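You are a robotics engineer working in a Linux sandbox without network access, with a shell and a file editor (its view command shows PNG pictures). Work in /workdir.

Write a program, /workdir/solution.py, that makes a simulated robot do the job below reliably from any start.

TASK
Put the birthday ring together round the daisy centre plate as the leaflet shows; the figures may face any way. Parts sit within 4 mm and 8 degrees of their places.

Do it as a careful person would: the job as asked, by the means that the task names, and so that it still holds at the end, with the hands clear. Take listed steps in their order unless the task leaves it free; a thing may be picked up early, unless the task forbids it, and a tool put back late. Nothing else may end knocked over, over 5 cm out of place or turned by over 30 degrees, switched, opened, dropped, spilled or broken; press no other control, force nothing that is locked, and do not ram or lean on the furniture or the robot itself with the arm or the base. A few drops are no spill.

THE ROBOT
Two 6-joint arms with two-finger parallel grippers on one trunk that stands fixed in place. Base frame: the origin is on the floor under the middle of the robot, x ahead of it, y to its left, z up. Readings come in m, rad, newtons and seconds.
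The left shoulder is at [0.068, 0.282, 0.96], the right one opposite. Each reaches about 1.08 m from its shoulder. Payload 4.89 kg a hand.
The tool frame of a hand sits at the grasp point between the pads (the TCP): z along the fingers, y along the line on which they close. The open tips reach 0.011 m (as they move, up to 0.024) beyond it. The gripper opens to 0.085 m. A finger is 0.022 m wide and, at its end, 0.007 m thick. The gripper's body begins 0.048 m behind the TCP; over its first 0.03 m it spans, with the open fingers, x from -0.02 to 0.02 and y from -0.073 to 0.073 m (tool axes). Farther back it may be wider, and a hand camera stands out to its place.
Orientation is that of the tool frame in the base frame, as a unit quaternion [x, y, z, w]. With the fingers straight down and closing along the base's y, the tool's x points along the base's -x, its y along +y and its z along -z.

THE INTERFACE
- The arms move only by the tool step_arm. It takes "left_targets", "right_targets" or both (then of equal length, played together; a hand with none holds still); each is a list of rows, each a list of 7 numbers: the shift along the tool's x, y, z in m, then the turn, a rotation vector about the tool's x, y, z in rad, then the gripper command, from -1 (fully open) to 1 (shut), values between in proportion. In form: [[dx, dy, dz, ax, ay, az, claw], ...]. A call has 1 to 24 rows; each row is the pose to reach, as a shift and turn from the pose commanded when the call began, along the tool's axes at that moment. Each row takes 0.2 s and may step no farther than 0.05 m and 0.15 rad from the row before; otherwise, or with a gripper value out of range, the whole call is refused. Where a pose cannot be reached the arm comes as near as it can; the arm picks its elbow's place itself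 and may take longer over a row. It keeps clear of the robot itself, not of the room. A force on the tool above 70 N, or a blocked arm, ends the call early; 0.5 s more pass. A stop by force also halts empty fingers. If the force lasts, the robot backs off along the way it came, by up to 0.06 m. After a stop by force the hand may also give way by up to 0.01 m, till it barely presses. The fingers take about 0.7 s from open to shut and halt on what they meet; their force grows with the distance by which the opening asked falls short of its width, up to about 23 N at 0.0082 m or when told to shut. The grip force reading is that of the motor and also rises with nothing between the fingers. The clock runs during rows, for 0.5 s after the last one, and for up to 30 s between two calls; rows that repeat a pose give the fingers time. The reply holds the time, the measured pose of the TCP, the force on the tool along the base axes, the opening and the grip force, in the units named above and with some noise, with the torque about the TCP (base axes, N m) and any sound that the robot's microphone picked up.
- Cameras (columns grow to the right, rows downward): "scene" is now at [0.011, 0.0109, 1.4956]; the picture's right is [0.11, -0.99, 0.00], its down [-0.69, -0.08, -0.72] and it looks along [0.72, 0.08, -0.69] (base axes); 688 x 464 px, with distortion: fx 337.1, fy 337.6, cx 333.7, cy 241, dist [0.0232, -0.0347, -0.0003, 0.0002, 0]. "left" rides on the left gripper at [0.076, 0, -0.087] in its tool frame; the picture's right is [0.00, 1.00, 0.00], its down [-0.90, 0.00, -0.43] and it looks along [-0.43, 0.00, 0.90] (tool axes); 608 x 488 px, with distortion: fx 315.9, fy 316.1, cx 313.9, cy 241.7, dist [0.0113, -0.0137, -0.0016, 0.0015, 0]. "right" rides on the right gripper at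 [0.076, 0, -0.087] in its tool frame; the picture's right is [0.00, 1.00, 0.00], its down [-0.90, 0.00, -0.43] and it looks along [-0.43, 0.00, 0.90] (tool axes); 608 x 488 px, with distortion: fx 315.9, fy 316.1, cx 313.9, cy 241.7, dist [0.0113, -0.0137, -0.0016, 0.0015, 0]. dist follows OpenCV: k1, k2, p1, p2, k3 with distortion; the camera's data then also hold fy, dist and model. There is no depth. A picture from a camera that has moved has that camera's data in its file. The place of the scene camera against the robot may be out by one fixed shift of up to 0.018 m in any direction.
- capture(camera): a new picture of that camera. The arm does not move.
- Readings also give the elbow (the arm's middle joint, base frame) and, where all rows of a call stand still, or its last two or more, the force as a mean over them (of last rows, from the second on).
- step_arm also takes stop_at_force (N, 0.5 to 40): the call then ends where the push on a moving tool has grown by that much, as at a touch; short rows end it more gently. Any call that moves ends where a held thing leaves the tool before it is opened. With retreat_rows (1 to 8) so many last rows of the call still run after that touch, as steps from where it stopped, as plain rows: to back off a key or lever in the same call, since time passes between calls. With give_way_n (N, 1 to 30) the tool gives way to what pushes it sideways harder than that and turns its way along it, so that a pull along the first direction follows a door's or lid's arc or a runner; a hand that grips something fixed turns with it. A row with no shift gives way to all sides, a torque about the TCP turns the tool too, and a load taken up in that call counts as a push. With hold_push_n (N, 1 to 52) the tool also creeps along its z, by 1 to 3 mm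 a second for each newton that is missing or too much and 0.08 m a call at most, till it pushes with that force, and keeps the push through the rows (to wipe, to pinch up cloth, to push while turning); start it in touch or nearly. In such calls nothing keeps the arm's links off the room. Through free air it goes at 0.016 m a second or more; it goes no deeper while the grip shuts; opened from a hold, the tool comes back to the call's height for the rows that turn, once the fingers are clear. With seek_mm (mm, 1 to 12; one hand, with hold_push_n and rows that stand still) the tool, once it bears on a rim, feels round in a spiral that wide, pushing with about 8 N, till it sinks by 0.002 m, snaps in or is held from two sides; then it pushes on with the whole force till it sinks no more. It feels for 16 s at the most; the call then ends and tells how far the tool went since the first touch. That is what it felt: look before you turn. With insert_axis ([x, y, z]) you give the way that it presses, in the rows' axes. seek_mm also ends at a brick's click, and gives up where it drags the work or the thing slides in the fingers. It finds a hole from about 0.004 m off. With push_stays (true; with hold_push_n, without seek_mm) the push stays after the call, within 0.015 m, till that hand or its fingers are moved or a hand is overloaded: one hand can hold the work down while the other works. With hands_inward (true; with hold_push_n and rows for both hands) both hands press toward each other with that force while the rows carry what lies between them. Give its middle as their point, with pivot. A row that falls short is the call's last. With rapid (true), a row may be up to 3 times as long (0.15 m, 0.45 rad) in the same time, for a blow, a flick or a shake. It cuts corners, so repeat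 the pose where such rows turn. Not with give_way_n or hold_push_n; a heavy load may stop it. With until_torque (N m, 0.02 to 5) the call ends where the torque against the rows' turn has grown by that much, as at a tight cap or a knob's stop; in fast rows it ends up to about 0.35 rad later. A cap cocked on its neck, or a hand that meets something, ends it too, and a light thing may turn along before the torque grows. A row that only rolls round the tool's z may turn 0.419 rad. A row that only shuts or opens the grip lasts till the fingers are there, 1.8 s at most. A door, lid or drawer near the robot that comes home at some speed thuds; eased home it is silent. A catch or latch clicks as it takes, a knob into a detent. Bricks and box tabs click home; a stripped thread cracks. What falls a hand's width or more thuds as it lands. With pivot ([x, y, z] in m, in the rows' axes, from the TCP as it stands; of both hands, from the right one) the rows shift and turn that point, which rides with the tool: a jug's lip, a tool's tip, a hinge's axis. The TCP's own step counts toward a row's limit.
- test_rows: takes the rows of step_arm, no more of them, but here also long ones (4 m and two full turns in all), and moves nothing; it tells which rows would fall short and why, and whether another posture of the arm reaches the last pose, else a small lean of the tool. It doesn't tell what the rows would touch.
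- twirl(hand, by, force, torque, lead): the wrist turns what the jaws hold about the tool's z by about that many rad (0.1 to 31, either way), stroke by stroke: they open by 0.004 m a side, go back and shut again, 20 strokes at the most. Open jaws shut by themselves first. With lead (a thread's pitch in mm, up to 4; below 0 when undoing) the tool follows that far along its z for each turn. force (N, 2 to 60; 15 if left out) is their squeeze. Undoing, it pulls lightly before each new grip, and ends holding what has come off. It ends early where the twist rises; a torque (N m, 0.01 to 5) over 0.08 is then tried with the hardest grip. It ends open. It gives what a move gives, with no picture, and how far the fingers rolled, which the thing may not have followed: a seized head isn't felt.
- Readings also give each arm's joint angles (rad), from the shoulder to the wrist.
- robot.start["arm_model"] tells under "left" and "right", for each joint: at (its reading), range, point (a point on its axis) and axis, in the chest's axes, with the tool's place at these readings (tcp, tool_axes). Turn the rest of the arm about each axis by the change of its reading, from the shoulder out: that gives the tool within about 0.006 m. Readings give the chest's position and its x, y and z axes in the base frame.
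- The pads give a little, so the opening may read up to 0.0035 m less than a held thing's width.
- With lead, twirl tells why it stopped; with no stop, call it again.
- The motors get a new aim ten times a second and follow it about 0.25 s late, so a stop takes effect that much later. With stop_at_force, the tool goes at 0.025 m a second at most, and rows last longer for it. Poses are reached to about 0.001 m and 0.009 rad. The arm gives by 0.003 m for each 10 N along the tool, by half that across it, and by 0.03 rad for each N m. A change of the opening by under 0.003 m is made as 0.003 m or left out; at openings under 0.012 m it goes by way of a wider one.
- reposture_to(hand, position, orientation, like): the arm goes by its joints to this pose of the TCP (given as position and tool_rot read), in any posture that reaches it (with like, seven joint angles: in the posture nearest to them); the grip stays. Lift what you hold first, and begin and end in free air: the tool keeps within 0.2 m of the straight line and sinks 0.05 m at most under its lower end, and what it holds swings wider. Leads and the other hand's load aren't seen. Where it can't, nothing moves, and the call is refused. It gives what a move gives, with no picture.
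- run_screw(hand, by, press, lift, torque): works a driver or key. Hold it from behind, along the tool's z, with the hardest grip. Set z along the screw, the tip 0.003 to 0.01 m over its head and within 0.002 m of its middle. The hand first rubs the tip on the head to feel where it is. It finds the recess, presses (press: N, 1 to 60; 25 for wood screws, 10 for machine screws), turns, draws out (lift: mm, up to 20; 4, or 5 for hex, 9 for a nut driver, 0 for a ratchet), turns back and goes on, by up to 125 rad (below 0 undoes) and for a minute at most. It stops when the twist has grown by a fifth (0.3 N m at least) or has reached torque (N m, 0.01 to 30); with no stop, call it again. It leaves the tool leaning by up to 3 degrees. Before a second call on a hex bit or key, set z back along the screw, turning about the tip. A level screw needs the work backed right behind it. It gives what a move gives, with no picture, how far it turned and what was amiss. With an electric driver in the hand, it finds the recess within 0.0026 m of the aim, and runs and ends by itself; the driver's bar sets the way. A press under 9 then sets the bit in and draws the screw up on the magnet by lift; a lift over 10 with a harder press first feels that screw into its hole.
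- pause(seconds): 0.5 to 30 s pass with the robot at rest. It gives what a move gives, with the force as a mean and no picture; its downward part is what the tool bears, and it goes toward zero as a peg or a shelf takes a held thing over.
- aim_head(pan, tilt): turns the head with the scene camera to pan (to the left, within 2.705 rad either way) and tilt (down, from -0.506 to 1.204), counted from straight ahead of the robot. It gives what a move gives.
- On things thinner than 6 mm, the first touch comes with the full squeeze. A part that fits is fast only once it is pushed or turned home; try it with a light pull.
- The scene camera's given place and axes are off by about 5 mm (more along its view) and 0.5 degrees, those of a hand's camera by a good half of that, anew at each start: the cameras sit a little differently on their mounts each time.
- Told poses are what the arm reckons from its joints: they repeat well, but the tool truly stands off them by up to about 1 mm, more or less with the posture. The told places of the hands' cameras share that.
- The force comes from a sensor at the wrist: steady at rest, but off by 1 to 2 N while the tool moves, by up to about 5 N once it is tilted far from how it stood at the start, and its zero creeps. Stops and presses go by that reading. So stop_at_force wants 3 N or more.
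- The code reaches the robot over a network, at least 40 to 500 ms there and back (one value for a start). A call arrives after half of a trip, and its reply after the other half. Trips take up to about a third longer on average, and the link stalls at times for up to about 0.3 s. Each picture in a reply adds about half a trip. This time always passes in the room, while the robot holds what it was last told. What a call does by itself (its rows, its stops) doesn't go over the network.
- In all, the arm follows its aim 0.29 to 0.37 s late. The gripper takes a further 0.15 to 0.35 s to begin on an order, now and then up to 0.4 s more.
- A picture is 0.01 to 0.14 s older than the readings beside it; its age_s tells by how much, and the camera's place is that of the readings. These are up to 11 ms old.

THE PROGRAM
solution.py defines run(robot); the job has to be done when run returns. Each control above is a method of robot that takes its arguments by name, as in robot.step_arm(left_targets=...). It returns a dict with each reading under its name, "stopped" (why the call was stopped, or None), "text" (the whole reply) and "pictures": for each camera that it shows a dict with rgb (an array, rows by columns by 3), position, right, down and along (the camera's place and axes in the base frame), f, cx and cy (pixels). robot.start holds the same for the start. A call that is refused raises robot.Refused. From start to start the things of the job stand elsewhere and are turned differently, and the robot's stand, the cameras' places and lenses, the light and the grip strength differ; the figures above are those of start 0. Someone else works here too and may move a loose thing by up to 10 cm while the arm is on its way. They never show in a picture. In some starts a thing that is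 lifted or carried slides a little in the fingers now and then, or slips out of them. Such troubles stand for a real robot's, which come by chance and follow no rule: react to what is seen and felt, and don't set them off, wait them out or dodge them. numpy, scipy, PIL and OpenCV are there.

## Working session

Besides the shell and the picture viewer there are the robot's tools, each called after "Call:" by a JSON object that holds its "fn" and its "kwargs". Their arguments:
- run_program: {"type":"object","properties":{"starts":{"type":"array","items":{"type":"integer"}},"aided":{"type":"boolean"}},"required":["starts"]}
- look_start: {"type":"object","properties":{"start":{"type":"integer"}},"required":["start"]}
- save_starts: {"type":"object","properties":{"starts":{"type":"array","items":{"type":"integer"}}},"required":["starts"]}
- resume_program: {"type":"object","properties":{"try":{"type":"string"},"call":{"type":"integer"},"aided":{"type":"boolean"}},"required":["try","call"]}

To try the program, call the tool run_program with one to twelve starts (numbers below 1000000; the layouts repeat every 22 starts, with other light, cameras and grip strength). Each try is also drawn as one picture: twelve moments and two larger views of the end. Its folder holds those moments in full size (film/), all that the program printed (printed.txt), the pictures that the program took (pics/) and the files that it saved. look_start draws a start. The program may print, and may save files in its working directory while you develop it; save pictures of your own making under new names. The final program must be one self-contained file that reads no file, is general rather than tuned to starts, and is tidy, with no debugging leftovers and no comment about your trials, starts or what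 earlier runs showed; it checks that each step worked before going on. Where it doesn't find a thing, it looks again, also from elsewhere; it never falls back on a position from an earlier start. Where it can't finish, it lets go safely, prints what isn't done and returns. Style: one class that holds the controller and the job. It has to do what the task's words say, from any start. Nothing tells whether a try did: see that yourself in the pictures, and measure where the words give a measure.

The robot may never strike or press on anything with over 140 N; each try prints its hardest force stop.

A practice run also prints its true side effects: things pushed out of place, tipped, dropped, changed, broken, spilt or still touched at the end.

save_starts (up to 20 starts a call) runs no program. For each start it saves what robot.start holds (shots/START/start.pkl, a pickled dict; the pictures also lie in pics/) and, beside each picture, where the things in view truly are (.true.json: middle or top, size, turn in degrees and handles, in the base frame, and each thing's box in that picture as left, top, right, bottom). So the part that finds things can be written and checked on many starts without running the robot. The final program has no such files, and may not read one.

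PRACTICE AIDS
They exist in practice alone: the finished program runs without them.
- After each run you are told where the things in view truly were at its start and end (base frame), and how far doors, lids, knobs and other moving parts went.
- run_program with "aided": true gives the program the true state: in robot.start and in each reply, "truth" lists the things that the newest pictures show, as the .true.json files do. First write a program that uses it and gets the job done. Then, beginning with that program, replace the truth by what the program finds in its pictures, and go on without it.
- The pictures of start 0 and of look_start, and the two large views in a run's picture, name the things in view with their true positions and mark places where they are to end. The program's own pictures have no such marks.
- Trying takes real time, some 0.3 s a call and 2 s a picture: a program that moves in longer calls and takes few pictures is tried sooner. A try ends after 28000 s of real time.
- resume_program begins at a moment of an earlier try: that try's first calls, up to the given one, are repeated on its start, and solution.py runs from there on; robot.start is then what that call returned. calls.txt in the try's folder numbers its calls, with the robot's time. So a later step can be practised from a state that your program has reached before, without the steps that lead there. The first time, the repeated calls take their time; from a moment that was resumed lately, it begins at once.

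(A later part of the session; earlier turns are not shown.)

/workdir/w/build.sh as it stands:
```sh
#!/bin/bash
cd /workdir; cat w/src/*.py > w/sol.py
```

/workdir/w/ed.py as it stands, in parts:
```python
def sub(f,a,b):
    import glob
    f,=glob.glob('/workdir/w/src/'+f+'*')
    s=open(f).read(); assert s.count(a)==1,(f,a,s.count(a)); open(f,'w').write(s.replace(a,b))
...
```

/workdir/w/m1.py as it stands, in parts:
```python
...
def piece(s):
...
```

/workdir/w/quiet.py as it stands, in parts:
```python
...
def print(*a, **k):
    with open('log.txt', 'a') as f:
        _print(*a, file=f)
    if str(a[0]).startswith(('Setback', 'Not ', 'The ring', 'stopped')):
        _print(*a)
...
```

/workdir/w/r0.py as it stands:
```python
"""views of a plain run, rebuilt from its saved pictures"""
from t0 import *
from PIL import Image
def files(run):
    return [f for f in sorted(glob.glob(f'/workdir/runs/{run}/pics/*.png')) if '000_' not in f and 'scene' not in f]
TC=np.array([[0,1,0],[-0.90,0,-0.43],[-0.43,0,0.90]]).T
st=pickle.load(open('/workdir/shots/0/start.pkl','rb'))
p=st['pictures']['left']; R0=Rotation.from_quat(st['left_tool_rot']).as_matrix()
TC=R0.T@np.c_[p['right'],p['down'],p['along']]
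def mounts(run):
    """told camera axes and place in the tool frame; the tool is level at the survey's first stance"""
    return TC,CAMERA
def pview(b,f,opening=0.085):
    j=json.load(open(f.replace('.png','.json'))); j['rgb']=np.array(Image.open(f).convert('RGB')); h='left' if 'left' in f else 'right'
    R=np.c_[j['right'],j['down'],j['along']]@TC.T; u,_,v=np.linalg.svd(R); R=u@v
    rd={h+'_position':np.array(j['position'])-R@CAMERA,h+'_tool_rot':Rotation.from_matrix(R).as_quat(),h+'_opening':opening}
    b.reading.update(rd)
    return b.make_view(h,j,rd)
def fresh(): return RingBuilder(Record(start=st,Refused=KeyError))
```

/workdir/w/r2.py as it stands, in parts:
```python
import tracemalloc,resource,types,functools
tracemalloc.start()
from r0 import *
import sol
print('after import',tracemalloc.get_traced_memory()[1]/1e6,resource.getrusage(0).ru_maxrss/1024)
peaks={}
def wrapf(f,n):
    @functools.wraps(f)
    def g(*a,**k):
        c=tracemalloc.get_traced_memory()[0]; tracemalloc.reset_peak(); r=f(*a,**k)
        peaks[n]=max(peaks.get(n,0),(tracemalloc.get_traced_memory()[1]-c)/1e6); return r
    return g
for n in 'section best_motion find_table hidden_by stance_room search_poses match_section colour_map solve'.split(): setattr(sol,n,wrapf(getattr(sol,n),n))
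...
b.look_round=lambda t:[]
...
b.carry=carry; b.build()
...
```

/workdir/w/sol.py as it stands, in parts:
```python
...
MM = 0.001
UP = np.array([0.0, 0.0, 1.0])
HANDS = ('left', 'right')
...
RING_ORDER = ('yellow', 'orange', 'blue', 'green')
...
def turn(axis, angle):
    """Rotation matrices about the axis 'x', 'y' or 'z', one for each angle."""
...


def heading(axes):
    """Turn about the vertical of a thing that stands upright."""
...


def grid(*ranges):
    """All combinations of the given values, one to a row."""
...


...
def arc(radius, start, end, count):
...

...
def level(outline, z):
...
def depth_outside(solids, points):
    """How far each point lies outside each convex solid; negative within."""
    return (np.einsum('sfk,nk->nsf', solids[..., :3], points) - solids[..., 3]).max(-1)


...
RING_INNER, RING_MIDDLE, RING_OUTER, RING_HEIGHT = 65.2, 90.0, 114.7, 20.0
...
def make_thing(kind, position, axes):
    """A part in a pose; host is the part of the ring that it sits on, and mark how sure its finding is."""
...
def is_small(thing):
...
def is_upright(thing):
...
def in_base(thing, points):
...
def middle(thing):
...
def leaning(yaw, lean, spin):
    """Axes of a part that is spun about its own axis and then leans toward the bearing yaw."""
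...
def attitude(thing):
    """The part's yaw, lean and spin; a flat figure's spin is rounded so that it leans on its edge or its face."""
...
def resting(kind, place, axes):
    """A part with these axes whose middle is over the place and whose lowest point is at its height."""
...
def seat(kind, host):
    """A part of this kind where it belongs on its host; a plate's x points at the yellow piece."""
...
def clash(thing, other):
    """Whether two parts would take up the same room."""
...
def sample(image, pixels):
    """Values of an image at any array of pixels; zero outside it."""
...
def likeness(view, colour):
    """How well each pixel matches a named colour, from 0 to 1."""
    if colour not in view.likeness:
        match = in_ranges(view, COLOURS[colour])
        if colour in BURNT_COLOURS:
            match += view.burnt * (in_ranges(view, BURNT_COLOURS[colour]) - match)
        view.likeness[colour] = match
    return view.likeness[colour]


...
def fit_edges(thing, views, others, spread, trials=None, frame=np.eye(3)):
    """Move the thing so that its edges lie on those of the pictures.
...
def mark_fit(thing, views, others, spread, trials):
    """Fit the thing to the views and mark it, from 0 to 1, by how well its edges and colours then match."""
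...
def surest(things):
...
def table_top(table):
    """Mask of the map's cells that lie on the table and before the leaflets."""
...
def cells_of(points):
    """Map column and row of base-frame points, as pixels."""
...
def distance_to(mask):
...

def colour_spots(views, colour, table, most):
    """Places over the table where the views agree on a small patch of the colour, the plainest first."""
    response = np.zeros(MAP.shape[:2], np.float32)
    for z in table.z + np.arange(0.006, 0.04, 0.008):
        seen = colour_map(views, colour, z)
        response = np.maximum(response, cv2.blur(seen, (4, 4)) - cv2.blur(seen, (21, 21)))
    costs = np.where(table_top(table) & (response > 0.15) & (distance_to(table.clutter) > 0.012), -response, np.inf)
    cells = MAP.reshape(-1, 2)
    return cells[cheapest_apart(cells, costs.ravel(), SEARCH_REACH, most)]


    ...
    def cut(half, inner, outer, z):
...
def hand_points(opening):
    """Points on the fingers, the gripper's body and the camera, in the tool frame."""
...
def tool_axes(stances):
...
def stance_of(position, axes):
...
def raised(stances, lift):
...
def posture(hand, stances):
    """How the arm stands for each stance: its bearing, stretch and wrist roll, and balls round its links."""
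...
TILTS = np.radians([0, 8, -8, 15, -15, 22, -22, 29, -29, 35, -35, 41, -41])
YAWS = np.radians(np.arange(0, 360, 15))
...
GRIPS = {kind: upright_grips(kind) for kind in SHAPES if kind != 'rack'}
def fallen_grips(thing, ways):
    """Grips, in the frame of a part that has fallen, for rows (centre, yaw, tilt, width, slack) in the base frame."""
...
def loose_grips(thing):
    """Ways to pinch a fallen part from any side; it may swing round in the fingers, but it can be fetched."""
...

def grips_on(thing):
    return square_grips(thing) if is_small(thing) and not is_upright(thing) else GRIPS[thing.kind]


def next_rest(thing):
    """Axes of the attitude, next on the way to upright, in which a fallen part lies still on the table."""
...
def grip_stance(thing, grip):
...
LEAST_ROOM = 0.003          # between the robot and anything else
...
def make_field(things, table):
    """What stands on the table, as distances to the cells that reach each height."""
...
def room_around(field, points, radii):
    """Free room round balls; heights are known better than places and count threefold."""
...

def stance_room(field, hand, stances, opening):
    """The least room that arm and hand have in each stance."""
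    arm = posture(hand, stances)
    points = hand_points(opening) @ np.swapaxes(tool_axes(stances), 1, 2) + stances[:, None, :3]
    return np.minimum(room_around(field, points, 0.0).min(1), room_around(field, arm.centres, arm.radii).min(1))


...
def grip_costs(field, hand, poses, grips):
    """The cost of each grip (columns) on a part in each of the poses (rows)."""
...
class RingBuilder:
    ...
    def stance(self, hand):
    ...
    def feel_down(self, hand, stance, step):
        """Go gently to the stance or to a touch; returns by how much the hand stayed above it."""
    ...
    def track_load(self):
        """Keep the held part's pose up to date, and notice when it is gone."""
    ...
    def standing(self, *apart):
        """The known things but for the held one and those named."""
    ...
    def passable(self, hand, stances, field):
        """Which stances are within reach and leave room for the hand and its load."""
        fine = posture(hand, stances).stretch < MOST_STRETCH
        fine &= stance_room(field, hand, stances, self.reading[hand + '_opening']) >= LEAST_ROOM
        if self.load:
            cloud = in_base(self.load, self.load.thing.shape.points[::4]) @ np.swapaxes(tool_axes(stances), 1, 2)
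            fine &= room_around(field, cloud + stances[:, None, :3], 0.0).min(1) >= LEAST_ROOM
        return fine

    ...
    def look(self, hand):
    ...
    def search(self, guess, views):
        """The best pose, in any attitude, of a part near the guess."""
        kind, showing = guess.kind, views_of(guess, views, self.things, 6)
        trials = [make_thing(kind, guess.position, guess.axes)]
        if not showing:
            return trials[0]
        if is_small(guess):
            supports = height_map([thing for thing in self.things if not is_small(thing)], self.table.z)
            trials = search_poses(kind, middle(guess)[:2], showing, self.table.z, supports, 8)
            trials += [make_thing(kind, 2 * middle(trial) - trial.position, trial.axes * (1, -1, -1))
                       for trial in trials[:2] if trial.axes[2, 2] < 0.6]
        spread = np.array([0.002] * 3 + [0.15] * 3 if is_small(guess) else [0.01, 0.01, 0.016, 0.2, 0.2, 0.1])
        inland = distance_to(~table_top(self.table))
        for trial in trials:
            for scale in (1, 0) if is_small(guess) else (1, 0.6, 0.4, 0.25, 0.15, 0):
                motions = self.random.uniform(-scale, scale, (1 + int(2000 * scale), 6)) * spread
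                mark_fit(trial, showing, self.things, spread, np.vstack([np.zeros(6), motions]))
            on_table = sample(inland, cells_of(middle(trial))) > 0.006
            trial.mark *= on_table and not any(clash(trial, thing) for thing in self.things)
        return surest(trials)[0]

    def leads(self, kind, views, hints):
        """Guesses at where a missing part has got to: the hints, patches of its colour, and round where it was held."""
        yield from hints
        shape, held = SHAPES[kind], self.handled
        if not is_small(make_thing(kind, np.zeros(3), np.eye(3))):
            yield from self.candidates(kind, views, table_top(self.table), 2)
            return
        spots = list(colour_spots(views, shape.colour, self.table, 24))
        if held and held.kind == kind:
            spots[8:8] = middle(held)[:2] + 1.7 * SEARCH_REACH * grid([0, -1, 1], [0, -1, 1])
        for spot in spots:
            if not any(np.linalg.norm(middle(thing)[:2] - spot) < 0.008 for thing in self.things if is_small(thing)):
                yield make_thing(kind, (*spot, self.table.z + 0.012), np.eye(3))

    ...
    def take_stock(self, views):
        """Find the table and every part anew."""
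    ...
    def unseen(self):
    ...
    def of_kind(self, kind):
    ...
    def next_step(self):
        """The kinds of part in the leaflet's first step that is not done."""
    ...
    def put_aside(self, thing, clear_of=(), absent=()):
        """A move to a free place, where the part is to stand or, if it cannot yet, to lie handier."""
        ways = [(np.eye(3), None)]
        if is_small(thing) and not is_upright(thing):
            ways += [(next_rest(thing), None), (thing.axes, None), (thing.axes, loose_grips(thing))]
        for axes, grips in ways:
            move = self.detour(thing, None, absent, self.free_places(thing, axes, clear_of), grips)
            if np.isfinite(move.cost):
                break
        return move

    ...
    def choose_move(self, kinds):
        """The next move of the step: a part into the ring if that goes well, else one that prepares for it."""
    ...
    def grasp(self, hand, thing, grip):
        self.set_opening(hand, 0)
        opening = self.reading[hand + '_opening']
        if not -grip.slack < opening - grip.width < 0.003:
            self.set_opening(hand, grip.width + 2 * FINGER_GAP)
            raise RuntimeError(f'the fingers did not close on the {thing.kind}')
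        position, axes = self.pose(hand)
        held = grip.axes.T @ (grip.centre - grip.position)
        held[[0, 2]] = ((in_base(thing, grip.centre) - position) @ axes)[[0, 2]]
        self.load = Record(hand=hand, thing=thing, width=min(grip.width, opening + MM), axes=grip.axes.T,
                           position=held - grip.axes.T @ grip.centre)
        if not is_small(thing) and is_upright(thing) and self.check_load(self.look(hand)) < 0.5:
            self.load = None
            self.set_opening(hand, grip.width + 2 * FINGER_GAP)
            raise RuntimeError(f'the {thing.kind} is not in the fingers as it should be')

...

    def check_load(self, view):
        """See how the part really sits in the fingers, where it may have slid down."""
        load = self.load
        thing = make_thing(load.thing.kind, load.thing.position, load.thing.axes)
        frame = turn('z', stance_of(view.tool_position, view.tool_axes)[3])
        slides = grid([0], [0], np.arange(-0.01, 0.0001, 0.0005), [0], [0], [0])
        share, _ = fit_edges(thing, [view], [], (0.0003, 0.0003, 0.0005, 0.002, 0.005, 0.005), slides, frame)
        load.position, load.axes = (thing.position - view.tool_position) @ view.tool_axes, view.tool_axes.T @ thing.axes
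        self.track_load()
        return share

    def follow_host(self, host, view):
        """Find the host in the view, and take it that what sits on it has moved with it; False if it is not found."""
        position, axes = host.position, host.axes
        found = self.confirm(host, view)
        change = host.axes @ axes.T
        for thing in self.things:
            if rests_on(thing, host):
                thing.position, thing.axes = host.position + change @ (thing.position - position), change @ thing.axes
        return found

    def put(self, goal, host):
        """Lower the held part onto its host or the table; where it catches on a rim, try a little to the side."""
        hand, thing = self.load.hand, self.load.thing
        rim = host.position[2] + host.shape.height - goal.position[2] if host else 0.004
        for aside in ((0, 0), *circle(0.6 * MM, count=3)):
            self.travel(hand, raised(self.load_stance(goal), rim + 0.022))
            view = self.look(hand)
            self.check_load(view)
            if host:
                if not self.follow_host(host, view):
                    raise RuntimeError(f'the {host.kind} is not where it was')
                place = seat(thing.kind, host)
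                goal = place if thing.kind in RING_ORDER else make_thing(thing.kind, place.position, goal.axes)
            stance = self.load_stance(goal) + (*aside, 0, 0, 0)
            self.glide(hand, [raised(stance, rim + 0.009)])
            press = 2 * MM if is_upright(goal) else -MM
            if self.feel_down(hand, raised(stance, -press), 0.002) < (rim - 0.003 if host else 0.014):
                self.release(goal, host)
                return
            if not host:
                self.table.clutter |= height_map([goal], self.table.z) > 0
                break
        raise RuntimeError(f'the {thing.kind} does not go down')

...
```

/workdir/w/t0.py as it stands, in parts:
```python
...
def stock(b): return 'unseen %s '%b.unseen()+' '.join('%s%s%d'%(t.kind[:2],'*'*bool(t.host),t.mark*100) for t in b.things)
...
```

View /workdir/w/a.png

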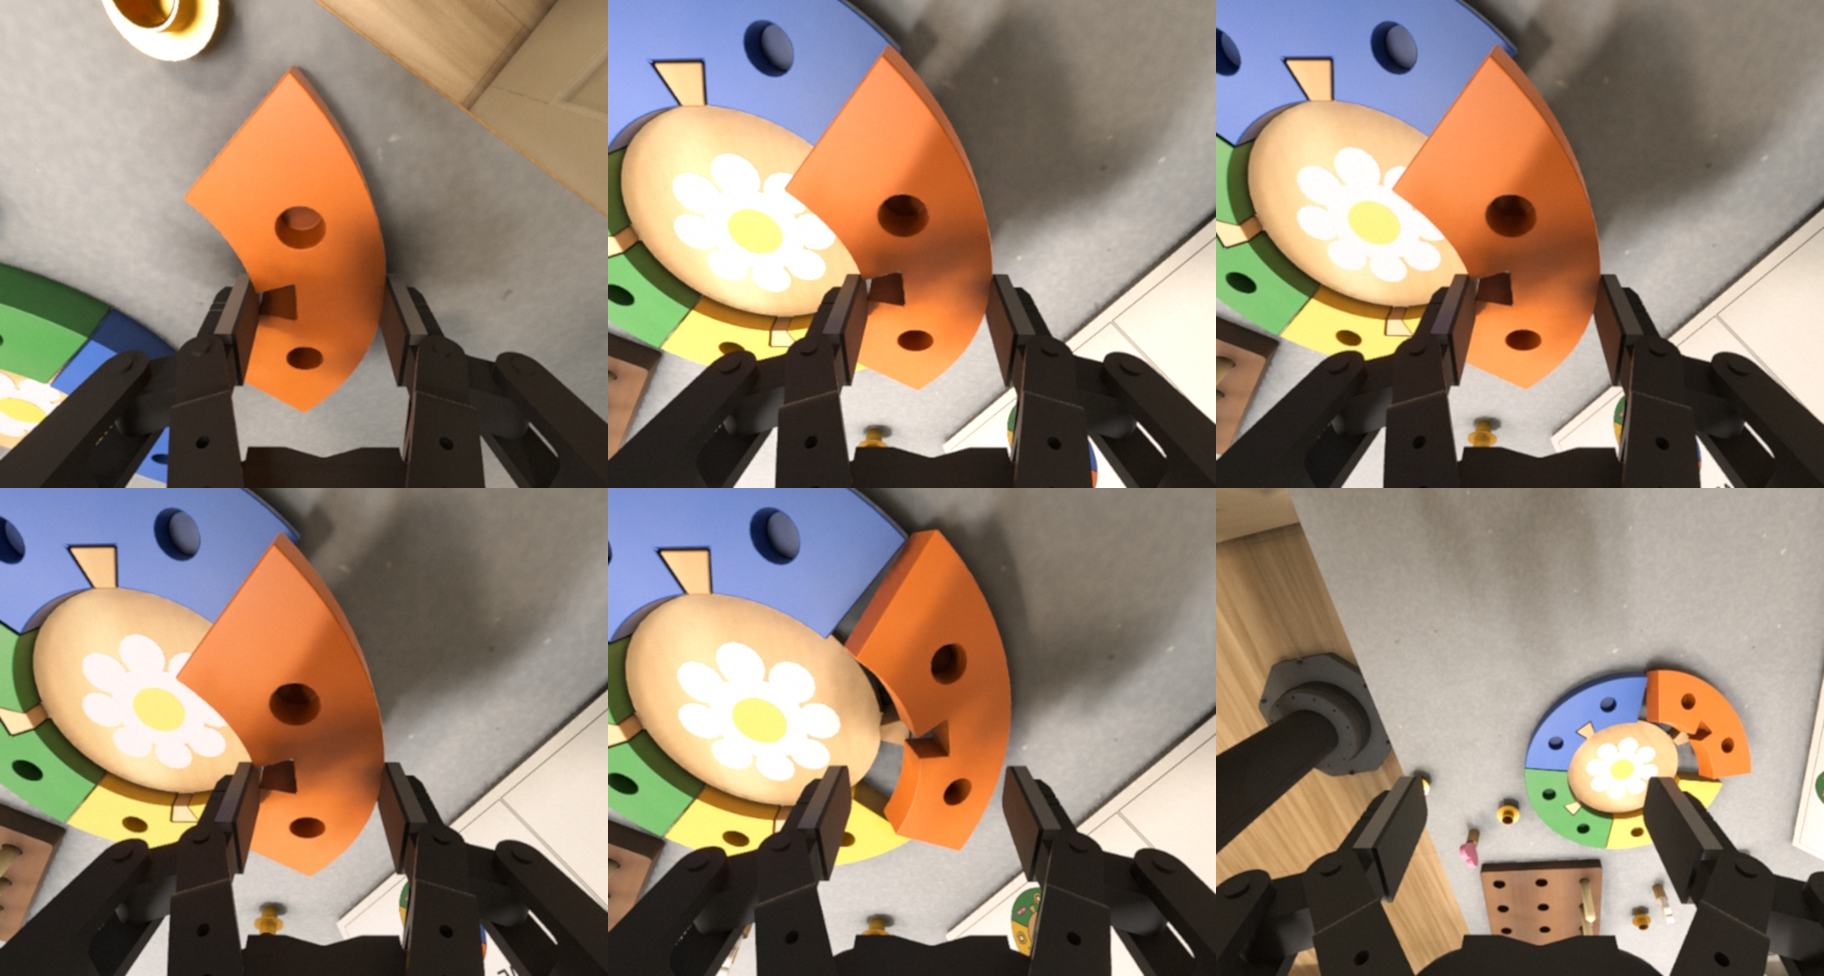

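```bash
cd /workdir/w; cat > r3.py <<'E'
from r0 import *
fs=files('030_start224')
b=fresh(); vs=[pview(b,f) for f in fs[:13]]; b.take_stock(vs); del vs
pickle.dump((b.mount,b.table,[(t.kind,t.position,t.axes) for t in b.things]),open('/tmp/224.pkl','wb'))
v=pview(b,fs[45],0.0505); s=stance_of(v.tool_position,v.tool_axes); print(s)
best=None
for g in GRIPS['orange']:
    ax=v.tool_axes@g.axes.T
    if ax[2,2]<0.999: continue
    t=make_thing('orange',v.tool_position-ax@g.position,ax); sh,_=fit_edges(t,[v],[],(.002,.002,.002,.01,.02,.02))
    if best is None or sh>best[0]: best=sh,t
print(best[0],best[1].position)
t=best[1]; P,A=(t.position-v.tool_position)@v.tool_axes,v.tool_axes.T@t.axes
for i in range(46,50):
    v=pview(b,fs[i],0.0505); fr=turn('z',stance_of(v.tool_position,v.tool_axes)[3])
    t=make_thing('orange',v.tool_position+v.tool_axes@P,v.tool_axes@A); p0,a0=middle(t),t.axes
    for k in range(3):
        sh,n=fit_edges(t,[v],[],(.002,.0003,.002,.002,.05,.02),grid(np.arange(-8,8.1,.5)*MM,[0],np.arange(-8,8.1,.5)*MM,[0],np.arange(-.1,.101,.01),[0]),fr)
        print(i,round(sh,2),(middle(t)-p0)@fr*1000,np.degrees(Rotation.from_matrix(t.axes@a0.T).as_rotvec()@fr))
E
python r3.py; cd ../runs; grep -h " load " */log.txt | awk '{gsub(/[\[\]]/," ")} {m=sqrt($6^2+$7^2+$8^2); e=sqrt($13^2+$14^2); if (m>1 || e>1.6 || $18>1) print}' | cut -c1-160
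```

```text
[0.68 0.21 0.77 0.53 0.14]
0.5273972602739726 [0.68 0.21 0.74]
46 0.93 [-6.17  0.4  -2.84] [-0.04  4.68  1.37]
46 0.92 [-6.16  0.42 -2.83] [-0.02  4.71  1.41]
46 0.93 [-6.17  0.42 -2.82] [-0.    4.71  1.41]
47 0.92 [-6.22  0.37 -2.84] [-0.03  5.03  1.35]
47 0.92 [-6.23  0.4  -2.83] [-0.01  5.03  1.37]
47 0.93 [-6.23  0.4  -2.82] [0.02 5.03 1.38]
48 0.9 [-6.23  0.37 -2.9 ] [-0.03  5.16  1.36]
48 0.91 [-6.26  0.4  -2.91] [-0.    5.15  1.39]
48 0.9 [-6.26  0.4  -2.9 ] [0.03 5.15 1.39]
49 0.92 [-6.23  0.37 -2.94] [-0.03  5.24  1.37]
49 0.92 [-6.24  0.4  -2.94] [0.01 5.25 1.4 ]
49 0.92 [-6.24  0.4  -2.93] [0.05 5.26 1.4 ]
 174.9   #27 load 0.4639175257731959 moved  -0.6  0.2  2.4   -0.  -0.1  0.1  err  -2.9 -0.6  0.3 -1.7  tilt 2 open 50.7
 183.5   #28 load 0.5051546391752577 moved  -0.1 -0.2  0.    -0.  -0.1  0.1  err  -3.  -0.6 -0.1 -1.2  tilt 2 open 50.7
 192.1   #29 load 0.5051546391752577 moved  -0.1 -0.2  0.     0.  -0.  -0.1  err  -2.3 -0.7 -0.7 -1.6  tilt 2 open 50.7
 202.6   #30 load 0.4329896907216495 moved  -0.1  0.2 -0.1   -0.  -0.   0.1  err  -1.7 -2.  -0.2 -1.8  tilt 1 open 50.7
 320.2   #51 load 0.6285714285714286 moved  -0.1 -0.   2.7   -0.  -0.  -0.1  err  -1.6  0.3  0.9 -0.5  tilt 1 open 50.7
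 557.3   #75 load 0.6981132075471698 moved  -0.1 -0.1  0.1    0.  -0.1 -0.    open 26.6
 789.4   #106 load 0.5526315789473685 moved  0.1 0.1 1.1    0.  0. -0.  err  -1.4 -0.6 -1.9  0.   tilt 0 open 11.8
 111.5   #20 load 0.6785714285714286 moved  -0.2 -0.1  0.2   0.  0.  0.1  err  0.3 1.9 0.5 0.8  tilt 0 open 50.9
 399.9   #59 load 0.5 moved  -0.1  0.   0.3   -0. -0. -0.  err   1.5  1.  -0.1 -0.   tilt 0 open 14.7
 524.6   #79 load 0.9090909090909091 moved   0.2 -0.   4.1    0.   0.1 -0.   err   1.3  0.8 -0.7 -0.1  tilt 0 open 8.0
 581.1   #85 load 0.38636363636363635 moved  0.5 0.1 0.6   0. 0. 0.  err  -0.9 -0.1 -1.  -0.   tilt 3 open 30.4
 697.2   #97 load 0.6354166666666666 moved  -0.1  0.1 -0.4   -0. -0. -0.   open 26.9
 801.7   #109 load 0.7017543859649122 moved  -0.2 -0.3 -0.2   -0. -0. -0.  err  -1.  -1.6 -0.9  0.   tilt 0 open 12.2
 281.7   #40 load 0.5789473684210527 moved  -0.1  0.   1.8    0. -0.  0.  err   1.7 -0.8 -0.4  0.   tilt 0 open 15.6
 489.2   #61 load 0.6203703703703703 moved  -0.1 -0.2  0.3    0.  -0.1 -0.    open 26.8
 545.7   #67 load 0.6129032258064516 moved   1.3 -0.1  4.6    0. -0. -0.  err   0.4 -0.1 -5.1  0.   tilt 0 open 12.0
  81.8   #15 load 0.7608695652173914 moved  -0.3 -0.5 -0.1    0. -0. -0.  err  -1.2 -1.1  0.3  0.7  tilt 0 open 50.8
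  88.6   #16 load 0.5789473684210527 moved   0.1 -0.1  1.7   -0.   0.3 -0.   err  0.1 1.2 1.  0.9  tilt 3 open 50.4
 234.4   #40 load 0.3103448275862069 moved  -0.3 -0.2 -0.3   -0.   0.2 -0.2  err  -0.6  2.   8.5  1.1  tilt 12 open 50.8
 242.0   #41 load 0.3333333333333333 moved  -0.1  0.  -0.2   0.  0.  0.1  err  -0.7  1.7  7.8  0.7  tilt 12 open 50.8
 249.7   #42 load 0.2840909090909091 moved  -0.2  0.   0.3   -0.   0.1 -0.1  err  -0.8  1.5  7.9  0.9  tilt 12 open 50.8
 257.4   #43 load 0.3103448275862069 moved  -0.1 -0.  -0.1   0.  0.1 0.1  err  -0.2  2.7  8.2  1.3  tilt 12 open 50.8
 265.0   #44 load 0.3146067415730337 moved   0.1 -0.1  0.6   -0.   0.  -0.1  err  -0.4  2.5  7.   1.   tilt 12 open 50.8
 272.8   #45 load 0.29213483146067415 moved  -0.3  0.1 -0.2   0.  0.1 0.1  err  -0.4  2.5  7.3  1.   tilt 12 open 50.8
 670.1   #93 load 0.7127659574468085 moved  0.3 0.2 0.5   -0.  0. -0.   open 26.4
 720.2   #99 load 0.5571428571428572 moved  2.9 0.  7.4   -0. -0.  0.  err  -0.7 -0.6 -8.7  0.   tilt 0 open 11.6
 646.8   #74 load 0.6875 moved  -0.1 -0.   0.3   -0.  0.  0.  err   0.6 -0.1 -0.6  0.   tilt 2 open 15.1
 717.2   #80 load 0.5894736842105263 moved  -0.2 -0.6 -0.4    0.  0. -0.  err   0.4 -0.1 -0.5 -0.2  tilt 2 open 30.2
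 789.3   #86 load 0.625 moved  -0.1 -0.5  0.     0.  -0.1 -0.    open 26.6
  91.0   #16 load 0.5302013422818792 moved   0.3 -0.2  3.5   -0.1 -0.2 -0.2  err   0.2  0.6 -0.8  0.8  tilt 3 open 50.4
 202.4   #35 load 0.9130434782608695 moved  -0.4 -0.3  3.4   -0.   0.2 -0.4  err  1.1 0.1 1.1 0.2  tilt 0 open 50.7
 481.6   #73 load 0.6923076923076923 moved   0.  -0.1  1.    -0.  -0.1 -0.   err   0.6  0.1  0.9 -0.   tilt 1 open 15.1
 509.8   #76 load 1.0 moved  -0.   0.1 -0.2   -0.  0.  0.  err   1.8 -0.4  0.4  0.1  tilt 0 open 8.1
 518.4   #77 load 0.9722222222222222 moved  0.1 0.1 0.    -0.  0.  0.  err  1.8 0.3 0.1 0.2  tilt 0 open 8.1
 600.1   #86 load 0.6326530612244898 moved   0.1  0.1 -0.3   -0.   0.1  0.    open 26.5
 672.7   #95 load 0.6 moved  0.9 0.1 3.3    0.  0. -0.  err   1.  -0.4 -5.2  0.   tilt 1 open 11.7
 413.4   #53 load 1.0 moved  -0.  -0.2 -0.1   0. 0. 0.  err   1.3  1.  -0.4 -0.   tilt 0 open 8.1
 547.7   #68 load 0.8275862068965517 moved  -0.6  0.1 -0.9    0.  -0.1 -0.   err  0.9 0.3 0.3 0.   tilt 0 open 11.9
 571.1   #71 load 0.5230769230769231 moved  1.1 0.2 4.4   -0. -0. -0.  err   0.4  0.5 -4.7  0.   tilt 0 open 11.9
 190.0   #27 load 0.7142857142857143 moved  -0.5  0.7 -0.6    0.  -0.1  0.   err  -0.7 -0.   0.7 -0.2  tilt 0 open 50.8
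 226.0   #32 load 0.8383838383838383 moved  -0.3 -0.5  0.9   -0.  -0.1  0.   err   0.3 -1.1 -0.2 -0.2  tilt 1 open 50.8
 315.4   #41 load 0.45161290322580644 moved   0.  -0.   1.1   -0.  -0.1 -0.   err   1.1  0.  -1.  -0.   tilt 0 open 14.9
 404.9   #50 load 0.8823529411764706 moved   0.1 -0.2 -0.    0.  0.1 0.   err   1.4 -1.  -1.2 -0.2  tilt 0 open 8.1
 433.0   #53 load 0.7395833333333334 moved  -0.  -0.2 -0.5    0. -0.  0.   open 26.4
 546.7   #65 load 0.6031746031746031 moved   1.2 -0.2  4.3    0. -0. -0.  err   0.5 -0.4 -5.5  0.   tilt 0 open 11.5
 268.7   #37 load 0.78 moved  0.7 0.1 2.9   -0. -0. -0.  err   0.4 -0.2 -0.2 -0.   tilt 1 open 14.3
 357.4   #46 load 0.46808510638297873 moved   0.  -0.3  0.1   -0. -0.  0.  err  -1.   0.   0.5 -0.3  tilt 3 open 30.5
 385.6   #49 load 0.9047619047619048 moved  -0.   0.2  0.5   -0.  0. -0.  err   1.6  0.4 -0.5  0.2  tilt 0 open 8.1
 414.5   #52 load 0.6442307692307693 moved  0.1 0.1 0.1   -0. -0.  0.   open 26.9
 445.7   #55 load 0.9411764705882353 moved  0. 0. 2.   -0. -0.  0.  err   1.1 -0.2  0.1 -0.2  tilt 0 open 8.1
 494.0   #61 load 0.5 moved  1.1 0.3 4.    -0.  0.  0.  err   0.1  0.5 -4.4  0.   tilt 0 open 11.5
 578.9   #73 load 0.34146341463414637 moved  -0.3 -0.  -0.5   -0.  0.  0.  err   0.8 -0.9 -0.3 -0.   tilt 4 open 15.6
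 612.7   #76 load 0.9069767441860465 moved  -0.3 -1.  -0.4    0.   0.1 -0.   err   2.6 -1.5 -0.9  0.1  tilt 1 open 8.0
 826.9   #97 load 0.5333333333333333 moved  -0.  -1.1 -0.1    0.1  0.  -0.   err   1.9 -2.1 -1.4  0.   tilt 0 open 12.0
 174.4   #27 load 0.968503937007874 moved   0.7 -0.7 -0.2   -0.  -0.1 -0.1  err   1.5 -0.   1.7 -0.5  tilt 0 open 50.7
 269.1   #38 load 0.5897435897435898 moved  -0.1 -0.1  0.7   0. 0. 0.  err   1.7 -0.2  1.9  0.   tilt 0 open 15.6
 297.9   #41 load 0.53125 moved  -0.  -0.1 -0.1   -0. -0. -0.  err   1.6 -0.1  1.7 -0.   tilt 1 open 14.4
 470.9   #69 load 0.8160919540229885 moved  -0.2 -0.1 -0.3   -0.   0.2 -0.1  err   0.  -0.3  0.2 -1.   tilt 98 open 33.9
 641.2   #94 load 0.6914893617021277 moved   0.1 -0.  -0.7   -0.   0.2  0.    open 26.9
 745.2   #106 load 0.5789473684210527 moved  -0.6 -0.  -0.9    0.  -0.1  0.   err  1.2 0.2 1.  0.   tilt 0 open 11.7
 770.0   #109 load 0.6724137931034483 moved  -0.5  0.2 -0.5   -0.  -0.1  0.   err  1.4 0.9 0.8 0.   tilt 0 open 11.7
 585.9   #71 load 0.6170212765957447 moved   0.2 -0.3  0.    0. 0. 0.   open 26.2
 647.5   #77 load 0.48333333333333334 moved  0.5 0.2 3.9    0. -0. -0.  err  -0.6  0.5 -5.5  0.   tilt 1 open 12.2
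 680.2   #80 load 0.85 moved  -0.2 -0.4  0.9    0.  -0.1  0.   err   0.4 -1.2 -1.1  0.   tilt 1 open 11.8
 707.8   #83 load 0.575 moved  -0.2 -0.2 -0.3   -0. -0. -0.  err  -1.9 -1.  -1.1  0.   tilt 0 open 11.8
 601.6   #77 load 0.5666666666666667 moved   0.4 -0.2  2.3    0. -0. -0.  err  -0.8 -0.5 -3.1  0.   tilt 0 open 12.0
 626.1   #80 load 0.5238095238095238 moved  -0.1 -0.3  1.4    0.  -0.1 -0.   err  -0.3 -0.5 -1.8  0.   tilt 1 open 12.0
 652.1   #83 load 0.46 moved   0.  -0.3  1.1    0. -0.  0.  err  -1.2 -1.  -2.   0.   tilt 0 open 12.0
 657.2   #84 load 0.6486486486486487 moved  -0.2  0.  -0.2    0. -0.  0.  err  0.3 0.  0.9 0.   tilt 2 open 15.5
 679.5   #87 load 0.7010309278350515 moved  -0.2 -0.6 -0.3   -0.  -0.  -0.1  err  -1.7 -0.4  0.7  1.   tilt 0 open 50.8
 889.9   #106 load 0.4842105263157895 moved  -0.3  0.2 -0.5   -0.  0. -0.  err  -0.5 -0.5 -0.5 -0.1  tilt 3 open 30.2
 963.2   #112 load 0.6542056074766355 moved   0.  -0.4  0.4    0.  -0.1 -0.    open 26.3
 174.0   #27 load 0.7263157894736842 moved  -0.4  0.8 -0.9    0.  -0.3  0.1  err   0.1  0.7  1.3 -0.2  tilt 0 open 50.7
 232.0   #35 load 0.7543859649122807 moved  -0.2 -0.1 -0.2   -0. -0.  0.  err  1.5 0.7 2.5 0.   tilt 0 open 15.6
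 259.6   #38 load 0.6923076923076923 moved  -0.   0.   1.3   0. 0. 0.  err   2.  -0.3  1.2  0.   tilt 0 open 15.6
 395.2   #53 load 0.7368421052631579 moved   0.   0.2 -0.4   -0.  0. -0.   open 26.5
 450.5   #59 load 0.9333333333333333 moved  0.  0.3 0.1   -0. -0.  0.  err  1.6 0.3 0.5 0.2  tilt 0 open 8.2
 523.8   #68 load 0.5373134328358209 moved   2.8 -0.1  6.7    0.  0. -0.  err  -0.2  0.4 -7.4  0.   tilt 0 open 11.7
 551.4   #71 load 0.6188089221075489 moved  -0.   0.2  0.1    0. -0. -0.  err  -2.  -0.5 -0.   0.   tilt 1 open 12.1
 540.0   #64 load 0.6326530612244898 moved   0.  -0.3  1.1    0. -0.  0.  err  -1.4 -0.4 -1.8  0.   tilt 0 open 12.0
 191.0   #34 load 0.9 moved  -0.2 -0.4 -0.1   -0.1 -0.1 -0.3  err  -1.2 -1.2  0.8  0.3  tilt 0 open 50.8
 200.5   #35 load 0.5806451612903226 moved  0.3 0.1 3.4   -0.   0.6  0.1  err  -0.8  0.9  0.4 -1.   tilt 1 open 50.8
 443.2   #62 load 0.7948717948717948 moved  0.6 0.2 2.3   -0.  -0.1  0.   err  -0.2 -0.8  0.   0.1  tilt 1 open 8.1
 565.1   #74 load 0.6597938144329897 moved  -0.3 -0.2 -0.9    0. -0. -0.   open 26.8
 589.6   #77 load 0.7771705693494299 moved  -0.6  0.3 -0.8   -0.  -0.1  0.   err  -0.  -0.9  0.8  0.   tilt 0 open 12.0
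 615.1   #80 load 0.711864406779661 moved  -0.7 -0.1 -0.8    0.  -0.1 -0.   err  -0.4 -0.3  0.4  0.   tilt 1 open 12.0
 667.3   #86 load 0.6666666666666666 moved   0.2 -0.3  1.6    0. -0.  0.  err   0.1 -0.8 -3.   0.   tilt 0 open 12.0
 437.5   #49 load 0.5234929317554848 moved  -0.2  0.1 -0.2   -0.  0. -0.  err  -1.3  0.   0.4  0.8  tilt 3 open 30.2
 510.1   #55 load 0.5765765765765766 moved  -0.1 -0.3 -0.     0.  -0.1 -0.    open 26.3
 668.7   #70 load 0.6851851851851852 moved  -0.2 -0.4 -0.6    0.   0.1 -0.   err  -1.2 -1.4  0.2  0.   tilt 0 open 11.9
 696.4   #73 load 0.5576923076923077 moved   0.  -0.2  0.    -0.  0.  0.  err  -1.  -1.4 -1.2  0.   tilt 0 open 11.9
```

```bash
cd /workdir/w; python - <<'E'
from ed import *
# memory
sub('20','''    return (np.einsum('sfk,nk->nsf', solids[..., :3], points) - solids[..., 3]).max(-1)''',
'''    return np.stack([(points @ faces[:, :3].T - faces[:, 3]).max(1) for faces in solids], 1)''')
sub('30','''    """How well each pixel matches a named colour, from 0 to 1."""''','''    """How well each pixel matches a named colour, from 0 to 1; the last two answers are kept."""''')
sub('30','''        view.likeness[colour] = match
''','''        view.likeness = dict([*view.likeness.items(), (colour, match)][-2:])
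''')
sub('50','''    arm = posture(hand, stances)
    points = hand_points(opening) @ np.swapaxes(tool_axes(stances), 1, 2) + stances[:, None, :3]
    return np.minimum(room_around(field, points, 0.0).min(1), room_around(field, arm.centres, arm.radii).min(1))
''','''    arm = posture(hand, stances)
    return np.minimum(cloud_room(field, hand_points(opening), stances), room_around(field, arm.centres, arm.radii).min(1))
''')
sub('50','''def stance_room(''','''def cloud_room(field, points, stances):
    """The least room that points which ride with the tool have in each stance."""
    clouds = (points @ np.swapaxes(tool_axes(batch), 1, 2) + batch[:, None, :3]
              for batch in np.array_split(stances, len(stances) // 200 + 1))
    return np.concatenate([room_around(field, cloud, 0.0).min(1) for cloud in clouds])


def stance_room(''')
sub('50','''    return np.minimum(cloud_room(field, hand_points(opening), stances), room_around(field, arm.centres, arm.radii).min(1))
''','''    arm_room = room_around(field, arm.centres, arm.radii).min(1)
    return np.minimum(cloud_room(field, hand_points(opening), stances), arm_room)
''')
sub('60','''            cloud = in_base(self.load, self.load.thing.shape.points[::4]) @ np.swapaxes(tool_axes(stances), 1, 2)
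            fine &= room_around(field, cloud + stances[:, None, :3], 0.0).min(1) >= LEAST_ROOM
''','''            fine &= cloud_room(field, in_base(self.load, self.load.thing.shape.points[::4]), stances) >= LEAST_ROOM
''')
# load
cut('70','    def check_load(','    def follow_host(','''    def check_load(self, view):
        """See how the part really sits in the fingers: it may have slid down and, if it is large, tipped as well."""
        load = self.load
        slid, tipped = (make_thing(load.thing.kind, load.thing.position, load.thing.axes) for _ in range(2))
        frame = turn('z', stance_of(view.tool_position, view.tool_axes)[3])
        downs = np.arange(-20, 1) * 0.5 * MM
        motions = grid([0], [0], downs, [0], [0], [0])
        slid.mark, _ = fit_edges(slid, [view], [], (0.0003, 0.0003, 0.0005, 0.002, 0.005, 0.005), motions, frame)
        if not is_small(tipped):
            motions = grid(np.arange(-12, 13) * 0.5 * MM, [0], downs + MM, [0], np.arange(-12, 13) * 0.01, [0])
            tipped.mark, _ = fit_edges(tipped, [view], [], (0.002, 0.0003, 0.002, 0.002, 0.05, 0.02), motions, frame)
        thing = tipped if tipped.mark > slid.mark + 0.1 else slid
        load.sag += (middle(load.thing) - middle(thing))[2]
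        load.position, load.axes = (thing.position - view.tool_position) @ view.tool_axes, view.tool_axes.T @ thing.axes
        self.track_load()
        return thing.mark

''')
sub('70','''                           position=held - grip.axes.T @ grip.centre)''','''                           position=held - grip.axes.T @ grip.centre, sag=0.0)''')
sub('70','''            press = 2 * MM if is_upright(goal) else -MM
            if self.feel_down(hand, raised(stance, -press), 0.002) < (rim - 0.003 if host else 0.014):
''','''            sag = max(self.load.sag, 0)
            short = self.feel_down(hand, raised(stance, -2 * MM - sag if is_upright(goal) else MM), 0.002)
            if short < (min(rim - 0.003, sag + 0.008) if host else sag + 0.012):
''')
E
cat ed.py; ./build.sh; sed -n '/def check_load/,/def follow_host/p' sol.py | tail -8; python r2.py 030_start226
cat > r4.py <<'E'
from t0 import *
import sol
F=sol.fit_edges; marks=[]
def fe(*a,**k):
    r=F(*a,**k); marks.append(r[0]); return r
sol.fit_edges=fe
n=0
for f in sorted(glob.glob('/workdir/runs/02[489]*/look*.pkl')):
    d=pickle.load(open(f,'rb'))
    if not d['load'] or d['things'][d['load']['thing']][0] not in RING_ORDER+('plate',): continue
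    run=f.split('/')[3]; b,v=look(run,int(f[-7:-4])); b.load.sag=0; marks.clear(); t=b.load.thing; p0,a0=middle(t),t.axes; n+=1
    b.check_load(v)
    if marks[1]>marks[0]+.1 or marks[0]<.75:
        fr=turn('z',stance_of(v.tool_position,v.tool_axes)[3]); o=[o for o in v.truth if short(o['name'])==t.kind][0]
        print(run,f[-7:-4],d['why'],t.kind,np.round(marks,2),(middle(t)-p0)@fr*1000,np.degrees(Rotation.from_matrix(t.axes@a0.T).as_rotvec()@fr),'err',(in_base(t,np.array([-9.5*(t.kind!='plate'),0,10])*MM)-o['centre'])*1000,'tilt',o['tilt'],'%.1f'%np.degrees(attitude(t)[1]))
print(n)
E
python r4.py
```

```text
def sub(f,a,b):
    import glob
    f,=glob.glob('/workdir/w/src/'+f+'*')
    s=open(f).read(); assert s.count(a)==1,(f,a,s.count(a)); open(f,'w').write(s.replace(a,b))
def cut(f,a,b,new):
    """replace from marker a up to (not including) marker b"""
    import glob
    f,=glob.glob('/workdir/w/src/'+f+'*')
    s=open(f).read(); assert s.count(a)==1,(f,a,s.count(a)); i=s.index(a); j=s.index(b,i+1) if b else len(s)
    open(f,'w').write(s[:i]+new+s[j:])
            tipped.mark, _ = fit_edges(tipped, [view], [], (0.002, 0.0003, 0.002, 0.002, 0.05, 0.02), motions, frame)
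        thing = tipped if tipped.mark > slid.mark + 0.1 else slid
        load.sag += (middle(load.thing) - middle(thing))[2]
        load.position, load.axes = (thing.position - view.tool_position) @ view.tool_axes, view.tool_axes.T @ thing.axes
        self.track_load()
        return thing.mark

    def follow_host(self, host, view):
after import 37.455945 115.015625
unseen [] ra93 pl89 ye95 or94 bl96 gr94 ho92 ho89 ho86 ho84 fi83 he89 la80 da81 ca91 ca87 ca83 ca81 235.055609
{'balance': 33, 'colour_map': 52, 'section': 57, 'match_section': 17, 'hidden_by': 5, 'best_motion': 82, 'solve': 12, 'find_table': 102, 'stance_room': 22} 415.91015625
028_start109 031 put orange [0.82 0.94] [ 1.18  0.02 -0.91] [ 0.01  0.14 -0.21] err [ 0.16 -0.4  -0.11] tilt 0 0.3
028_start110 023 grasp orange [0.74 0.87] [ 1.42 -0.48 -0.38] [-0.01 -0.53  0.07] err [ 0.05  0.15 -0.36] tilt 0 0.7
028_start110 027 grasp orange [0.71 0.76] [0.3  0.74 0.74] [ 0.   -0.13 -0.04] err [-0.65 -0.02  0.75] tilt 0 0.1
028_start132 023 grasp orange [0.68 0.89] [ 2.54 -0.39 -0.82] [ 0.   -0.36 -0.04] err [0.98 1.97 1.03] tilt 0 0.9
028_start132 024 put orange [0.82 0.95] [ 1.45 -0.52  0.18] [ 0.03 -1.33 -0.17] err [ 1.13 -1.06  0.59] tilt 1 1.2
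028_start58 080 grasp blue [0.8  0.91] [-0.29  0.77  0.64] [-0.01  0.84 -0.11] err [-0.7  -0.69  0.72] tilt 0 0.9
028_start58 087 grasp orange [0.7  0.74] [ 0.08 -0.58  0.35] [-0.   -0.02  0.13] err [-1.73 -0.37  0.65] tilt 0 0.6
029_start132 023 grasp orange [0.78 0.91] [ 2.55 -0.03 -0.97] [ 0.02 -0.71  0.53] err [1.86 2.2  0.27] tilt 0 1.0
029_start132 027 grasp orange [0.73 0.72] [0.09 0.79 1.01] [-0.01 -0.28 -0.09] err [0.1  0.74 1.32] tilt 0 0.3
029_start56 015 grasp yellow [0.81 0.94] [ 1.27 -0.43 -0.41] [ 0.   -0.52  0.4 ] err [-0.48 -0.15 -0.24] tilt 0 0.6
029_start56 016 put yellow [0.8  0.94] [ 1.58 -0.03  0.03] [ 0.01 -0.83  0.11] err [ 0.63 -0.41 -0.15] tilt 0 0.9
029_start56 035 put green [0.58 0.94] [ 1.28 -0.02 -3.15] [0.02 1.78 0.61] err [-0.41  0.13  0.69] tilt 1 1.6
029_start56 039 put orange [0.76 0.92] [ 0.32 -0.14 -0.4 ] [0.05 0.05 0.19] err [ 0.23 -1.07  0.71] tilt 0 0.2
029_start58 030 grasp orange [0.68 0.79] [ 1.48  0.07 -0.26] [ 0.02 -0.82  0.35] err [-0.68  0.87 -0.92] tilt 0 0.7
110
```

```bash
cd /workdir/w; python - <<'E'
from ed import *
sub('37','''def colour_spots(''','''def propped_poses(guess, floor):
    """A large part at the place of the guess, propped up on each of its sides in turn."""
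    return [resting(guess.kind, (*middle(guess)[:2], floor), leaning(yaw, lean, heading(guess.axes) - yaw))
            for lean in (0.22, 0.44) for yaw in YAWS[::2]]


def colour_spots(''')
cut('60','''        spread = np.array([0.002] * 3 + [0.15] * 3 if is_small''','''    def leads(''','''            spread, rounds = np.array([0.002] * 3 + [0.15] * 3), ((1, 10), (0, 1))
        else:
            trials += propped_poses(guess, self.table.z)
            spread = np.array([0.01, 0.01, 0.016, 0.2, 0.2, 0.1])
            rounds = ((1, 25), (0.5, 8), (0.5, 4), (0.3, 2), (0.15, 1), (0, 1))
        inland = distance_to(~table_top(self.table))
        for scale, kept in rounds:
            for trial in trials:
                motions = self.random.uniform(-scale, scale, (1 + int(2000 * scale), 6)) * spread
                mark_fit(trial, showing, self.things, spread, np.vstack([np.zeros(6), motions]))
                on_table = sample(inland, cells_of(middle(trial))) > 0.006
                trial.mark *= on_table and not any(clash(trial, thing) for thing in self.things)
            trials = surest(trials)[:kept]
        return trials[0]

''')
sub('40','''def grips_on(''','''def propped_grips(piece):
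    """Ways to pinch a piece that leans on something by the edges of its two curved sides."""
    ways = []
    for angle in np.radians([0, 16, -16, 30, -30]):
        centre = in_base(piece, level(arc(RING_MIDDLE, angle, angle, 1) - (RING_MIDDLE, 0), RING_HEIGHT / 2)[0])
        yaw = heading(piece.axes @ turn('z', angle + np.pi / 2))
        ways += [(centre + lift * UP, yaw + half_turn, tilt, 0.056, 0.01)
                 for lift in (0, 0.004) for half_turn in (0, np.pi) for tilt in TILTS]
    return fallen_grips(piece, ways)


def grips_on(''')
sub('70','''            ways += [(next_rest(thing), None), (thing.axes, None), (thing.axes, loose_grips(thing))]
''','''            ways += [(next_rest(thing), None), (thing.axes, None), (thing.axes, loose_grips(thing))]
        elif thing.kind in RING_ORDER and not is_upright(thing):
            ways += [(thing.axes, propped_grips(thing))]
''')
E
./build.sh; cat > r5.py <<'E'
from r0 import *
fs=files('030_start224')
for seed,first in ((0,51),(1,51),(2,51)):
    b=fresh(); b.mount,b.table,th=pickle.load(open('/tmp/224.pkl','rb')); b.calibrated=True; b.things=[make_thing(*t) for t in th]
    b.random=np.random.default_rng(seed)
    pl=b.of_kind('plate')[0]; pl.axes=turn('z',np.radians(-60))
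    if seed<2:
        for k in RING_ORDER:
            t=b.of_kind(k)[0]; s=seat(k,pl); t.position,t.axes=s.position,s.axes; t.host=None if k=='orange' else pl
    b.handled=b.of_kind('orange')[0]
    vs=[pview(b,f) for f in fs[first:first+13]]; b.look_round=lambda t:[]
    S=b.search
    def s(g,v):
        t0_=time.time(); r=S(g,v); print(' search',g.kind,'%.2f'%r.mark,in_base(r,np.array([-9.5,0,10])*MM)*1000,np.degrees(attitude(r)),np.degrees(heading(r.axes)),'%.1fs'%(time.time()-t0_)); return r
    b.search=s; b.take_stock(vs); print(stock(b))
    if not b.unseen():
        m=b.choose_move(b.next_step()); print(m.thing.kind,m.hand,m.cost,m.goal.position,np.degrees(attitude(m.goal)),grip_stance(m.thing,m.grip),m.grip.width)
E
python r5.py
```

```text
 search orange 0.88 [937.64 160.64 762.11] [41.55 25.08 -0.  ] 35.19462127743446 4.7s
 search orange 0.88 [937.64 160.64 762.11] [41.55 25.08 -0.  ] 35.19488290427112 4.7s
unseen [] ra87 pl91 ye*94 bl*89 gr*85 ho87 ho85 ho85 ho79 fi76 he80 la78 da78 ca94 ca91 ca90 ca85 or88Traceback (most recent call last):
  File "/workdir/w/r5.py", line 17, in <module>
    m=b.choose_move(b.next_step()); print(m.thing.kind,m.hand,m.cost,m.goal.position,np.degrees(attitude(m.goal)),grip_stance(m.thing,m.grip),m.grip.width)
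  File "/workdir/w/sol.py", line 1722, in choose_move
    raise RuntimeError('the ' + ' or the '.join(kinds) + (' cannot be reached' if pairs else ' is not found'))
RuntimeError: the orange cannot be reached
```

```bash
cd /workdir/w; cat > r6.py <<'E'
from r0 import *
b=fresh(); b.mount,b.table,th=pickle.load(open('/tmp/224.pkl','rb')); b.calibrated=True; b.things=[make_thing(*t) for t in th]
pl=b.of_kind('plate')[0]; pl.axes=turn('z',np.radians(-60))
for k in RING_ORDER:
    t=b.of_kind(k)[0]; s=seat(k,pl); t.position,t.axes=s.position,s.axes; t.host=None if k=='orange' else pl
o=b.of_kind('orange')[0]; y=np.radians(41.55); o.axes=leaning(y,np.radians(25),np.radians(35.8)-y); o.position=np.array([.9376,.1606,.7621])-o.axes@np.array([-9.5,0,10])*MM
g=propped_grips(o); f=make_field(b.standing(o),b.table)
st=np.array([grip_stance(o,x) for x in g])
for h in HANDS:
    a=posture(h,st); l=posture(h,raised(st,.105)); r=stance_room(f,h,st,.068); s=np.maximum(a.stretch,l.stretch)
    print(h,np.isfinite(grip_costs(f,h,[o],g)).sum())
    for i in np.argsort(s+(r<.003)*.03)[:8]: print(st[i,:3]*1000,np.degrees(st[i,3:]),'%.3f %.3f room %.1f roll %.2f'%(a.stretch[i],l.stretch[i],r[i]*1000,a.roll[i]))
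print(b.put_aside(o).cost)
E
python r6.py
```

```text
left 156
[903.78 198.08 779.52] [-26.24  41.  ] 0.629 0.628 room 16.8 roll 0.34
[903.78 198.08 779.52] [153.76 -41.  ] 0.629 0.628 room 16.8 roll 2.81
[904.29 197.83 783.52] [-26.24  41.  ] 0.630 0.629 room 21.4 roll 0.34
[904.29 197.83 783.52] [153.76 -41.  ] 0.630 0.629 room 21.4 roll 2.81
[903.78 198.08 775.52] [-26.24  41.  ] 0.630 0.628 room 13.2 roll 0.34
[903.78 198.08 775.52] [153.76 -41.  ] 0.630 0.628 room 13.2 roll 2.81
[904.29 197.83 779.52] [-26.24  41.  ] 0.630 0.629 room 17.3 roll 0.34
[904.29 197.83 779.52] [153.76 -41.  ] 0.630 0.629 room 17.3 roll 2.81
right 0
[903.78 198.08 775.52] [-26.24  41.  ] 0.881 0.883 room 13.2 roll 0.97
[903.78 198.08 775.52] [153.76 -41.  ] 0.881 0.883 room 13.2 roll 2.17
[903.78 198.08 779.52] [-26.24  41.  ] 0.881 0.883 room 16.8 roll 0.97
[903.78 198.08 779.52] [153.76 -41.  ] 0.881 0.883 room 16.8 roll 2.17
[904.29 197.83 779.52] [-26.24  41.  ] 0.881 0.884 room 17.3 roll 0.97
[904.29 197.83 779.52] [153.76 -41.  ] 0.881 0.884 room 17.3 roll 2.17
[904.29 197.83 783.52] [-26.24  41.  ] 0.881 0.884 room 21.4 roll 0.97
[904.29 197.83 783.52] [153.76 -41.  ] 0.881 0.884 room 21.4 roll 2.17
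inf
```

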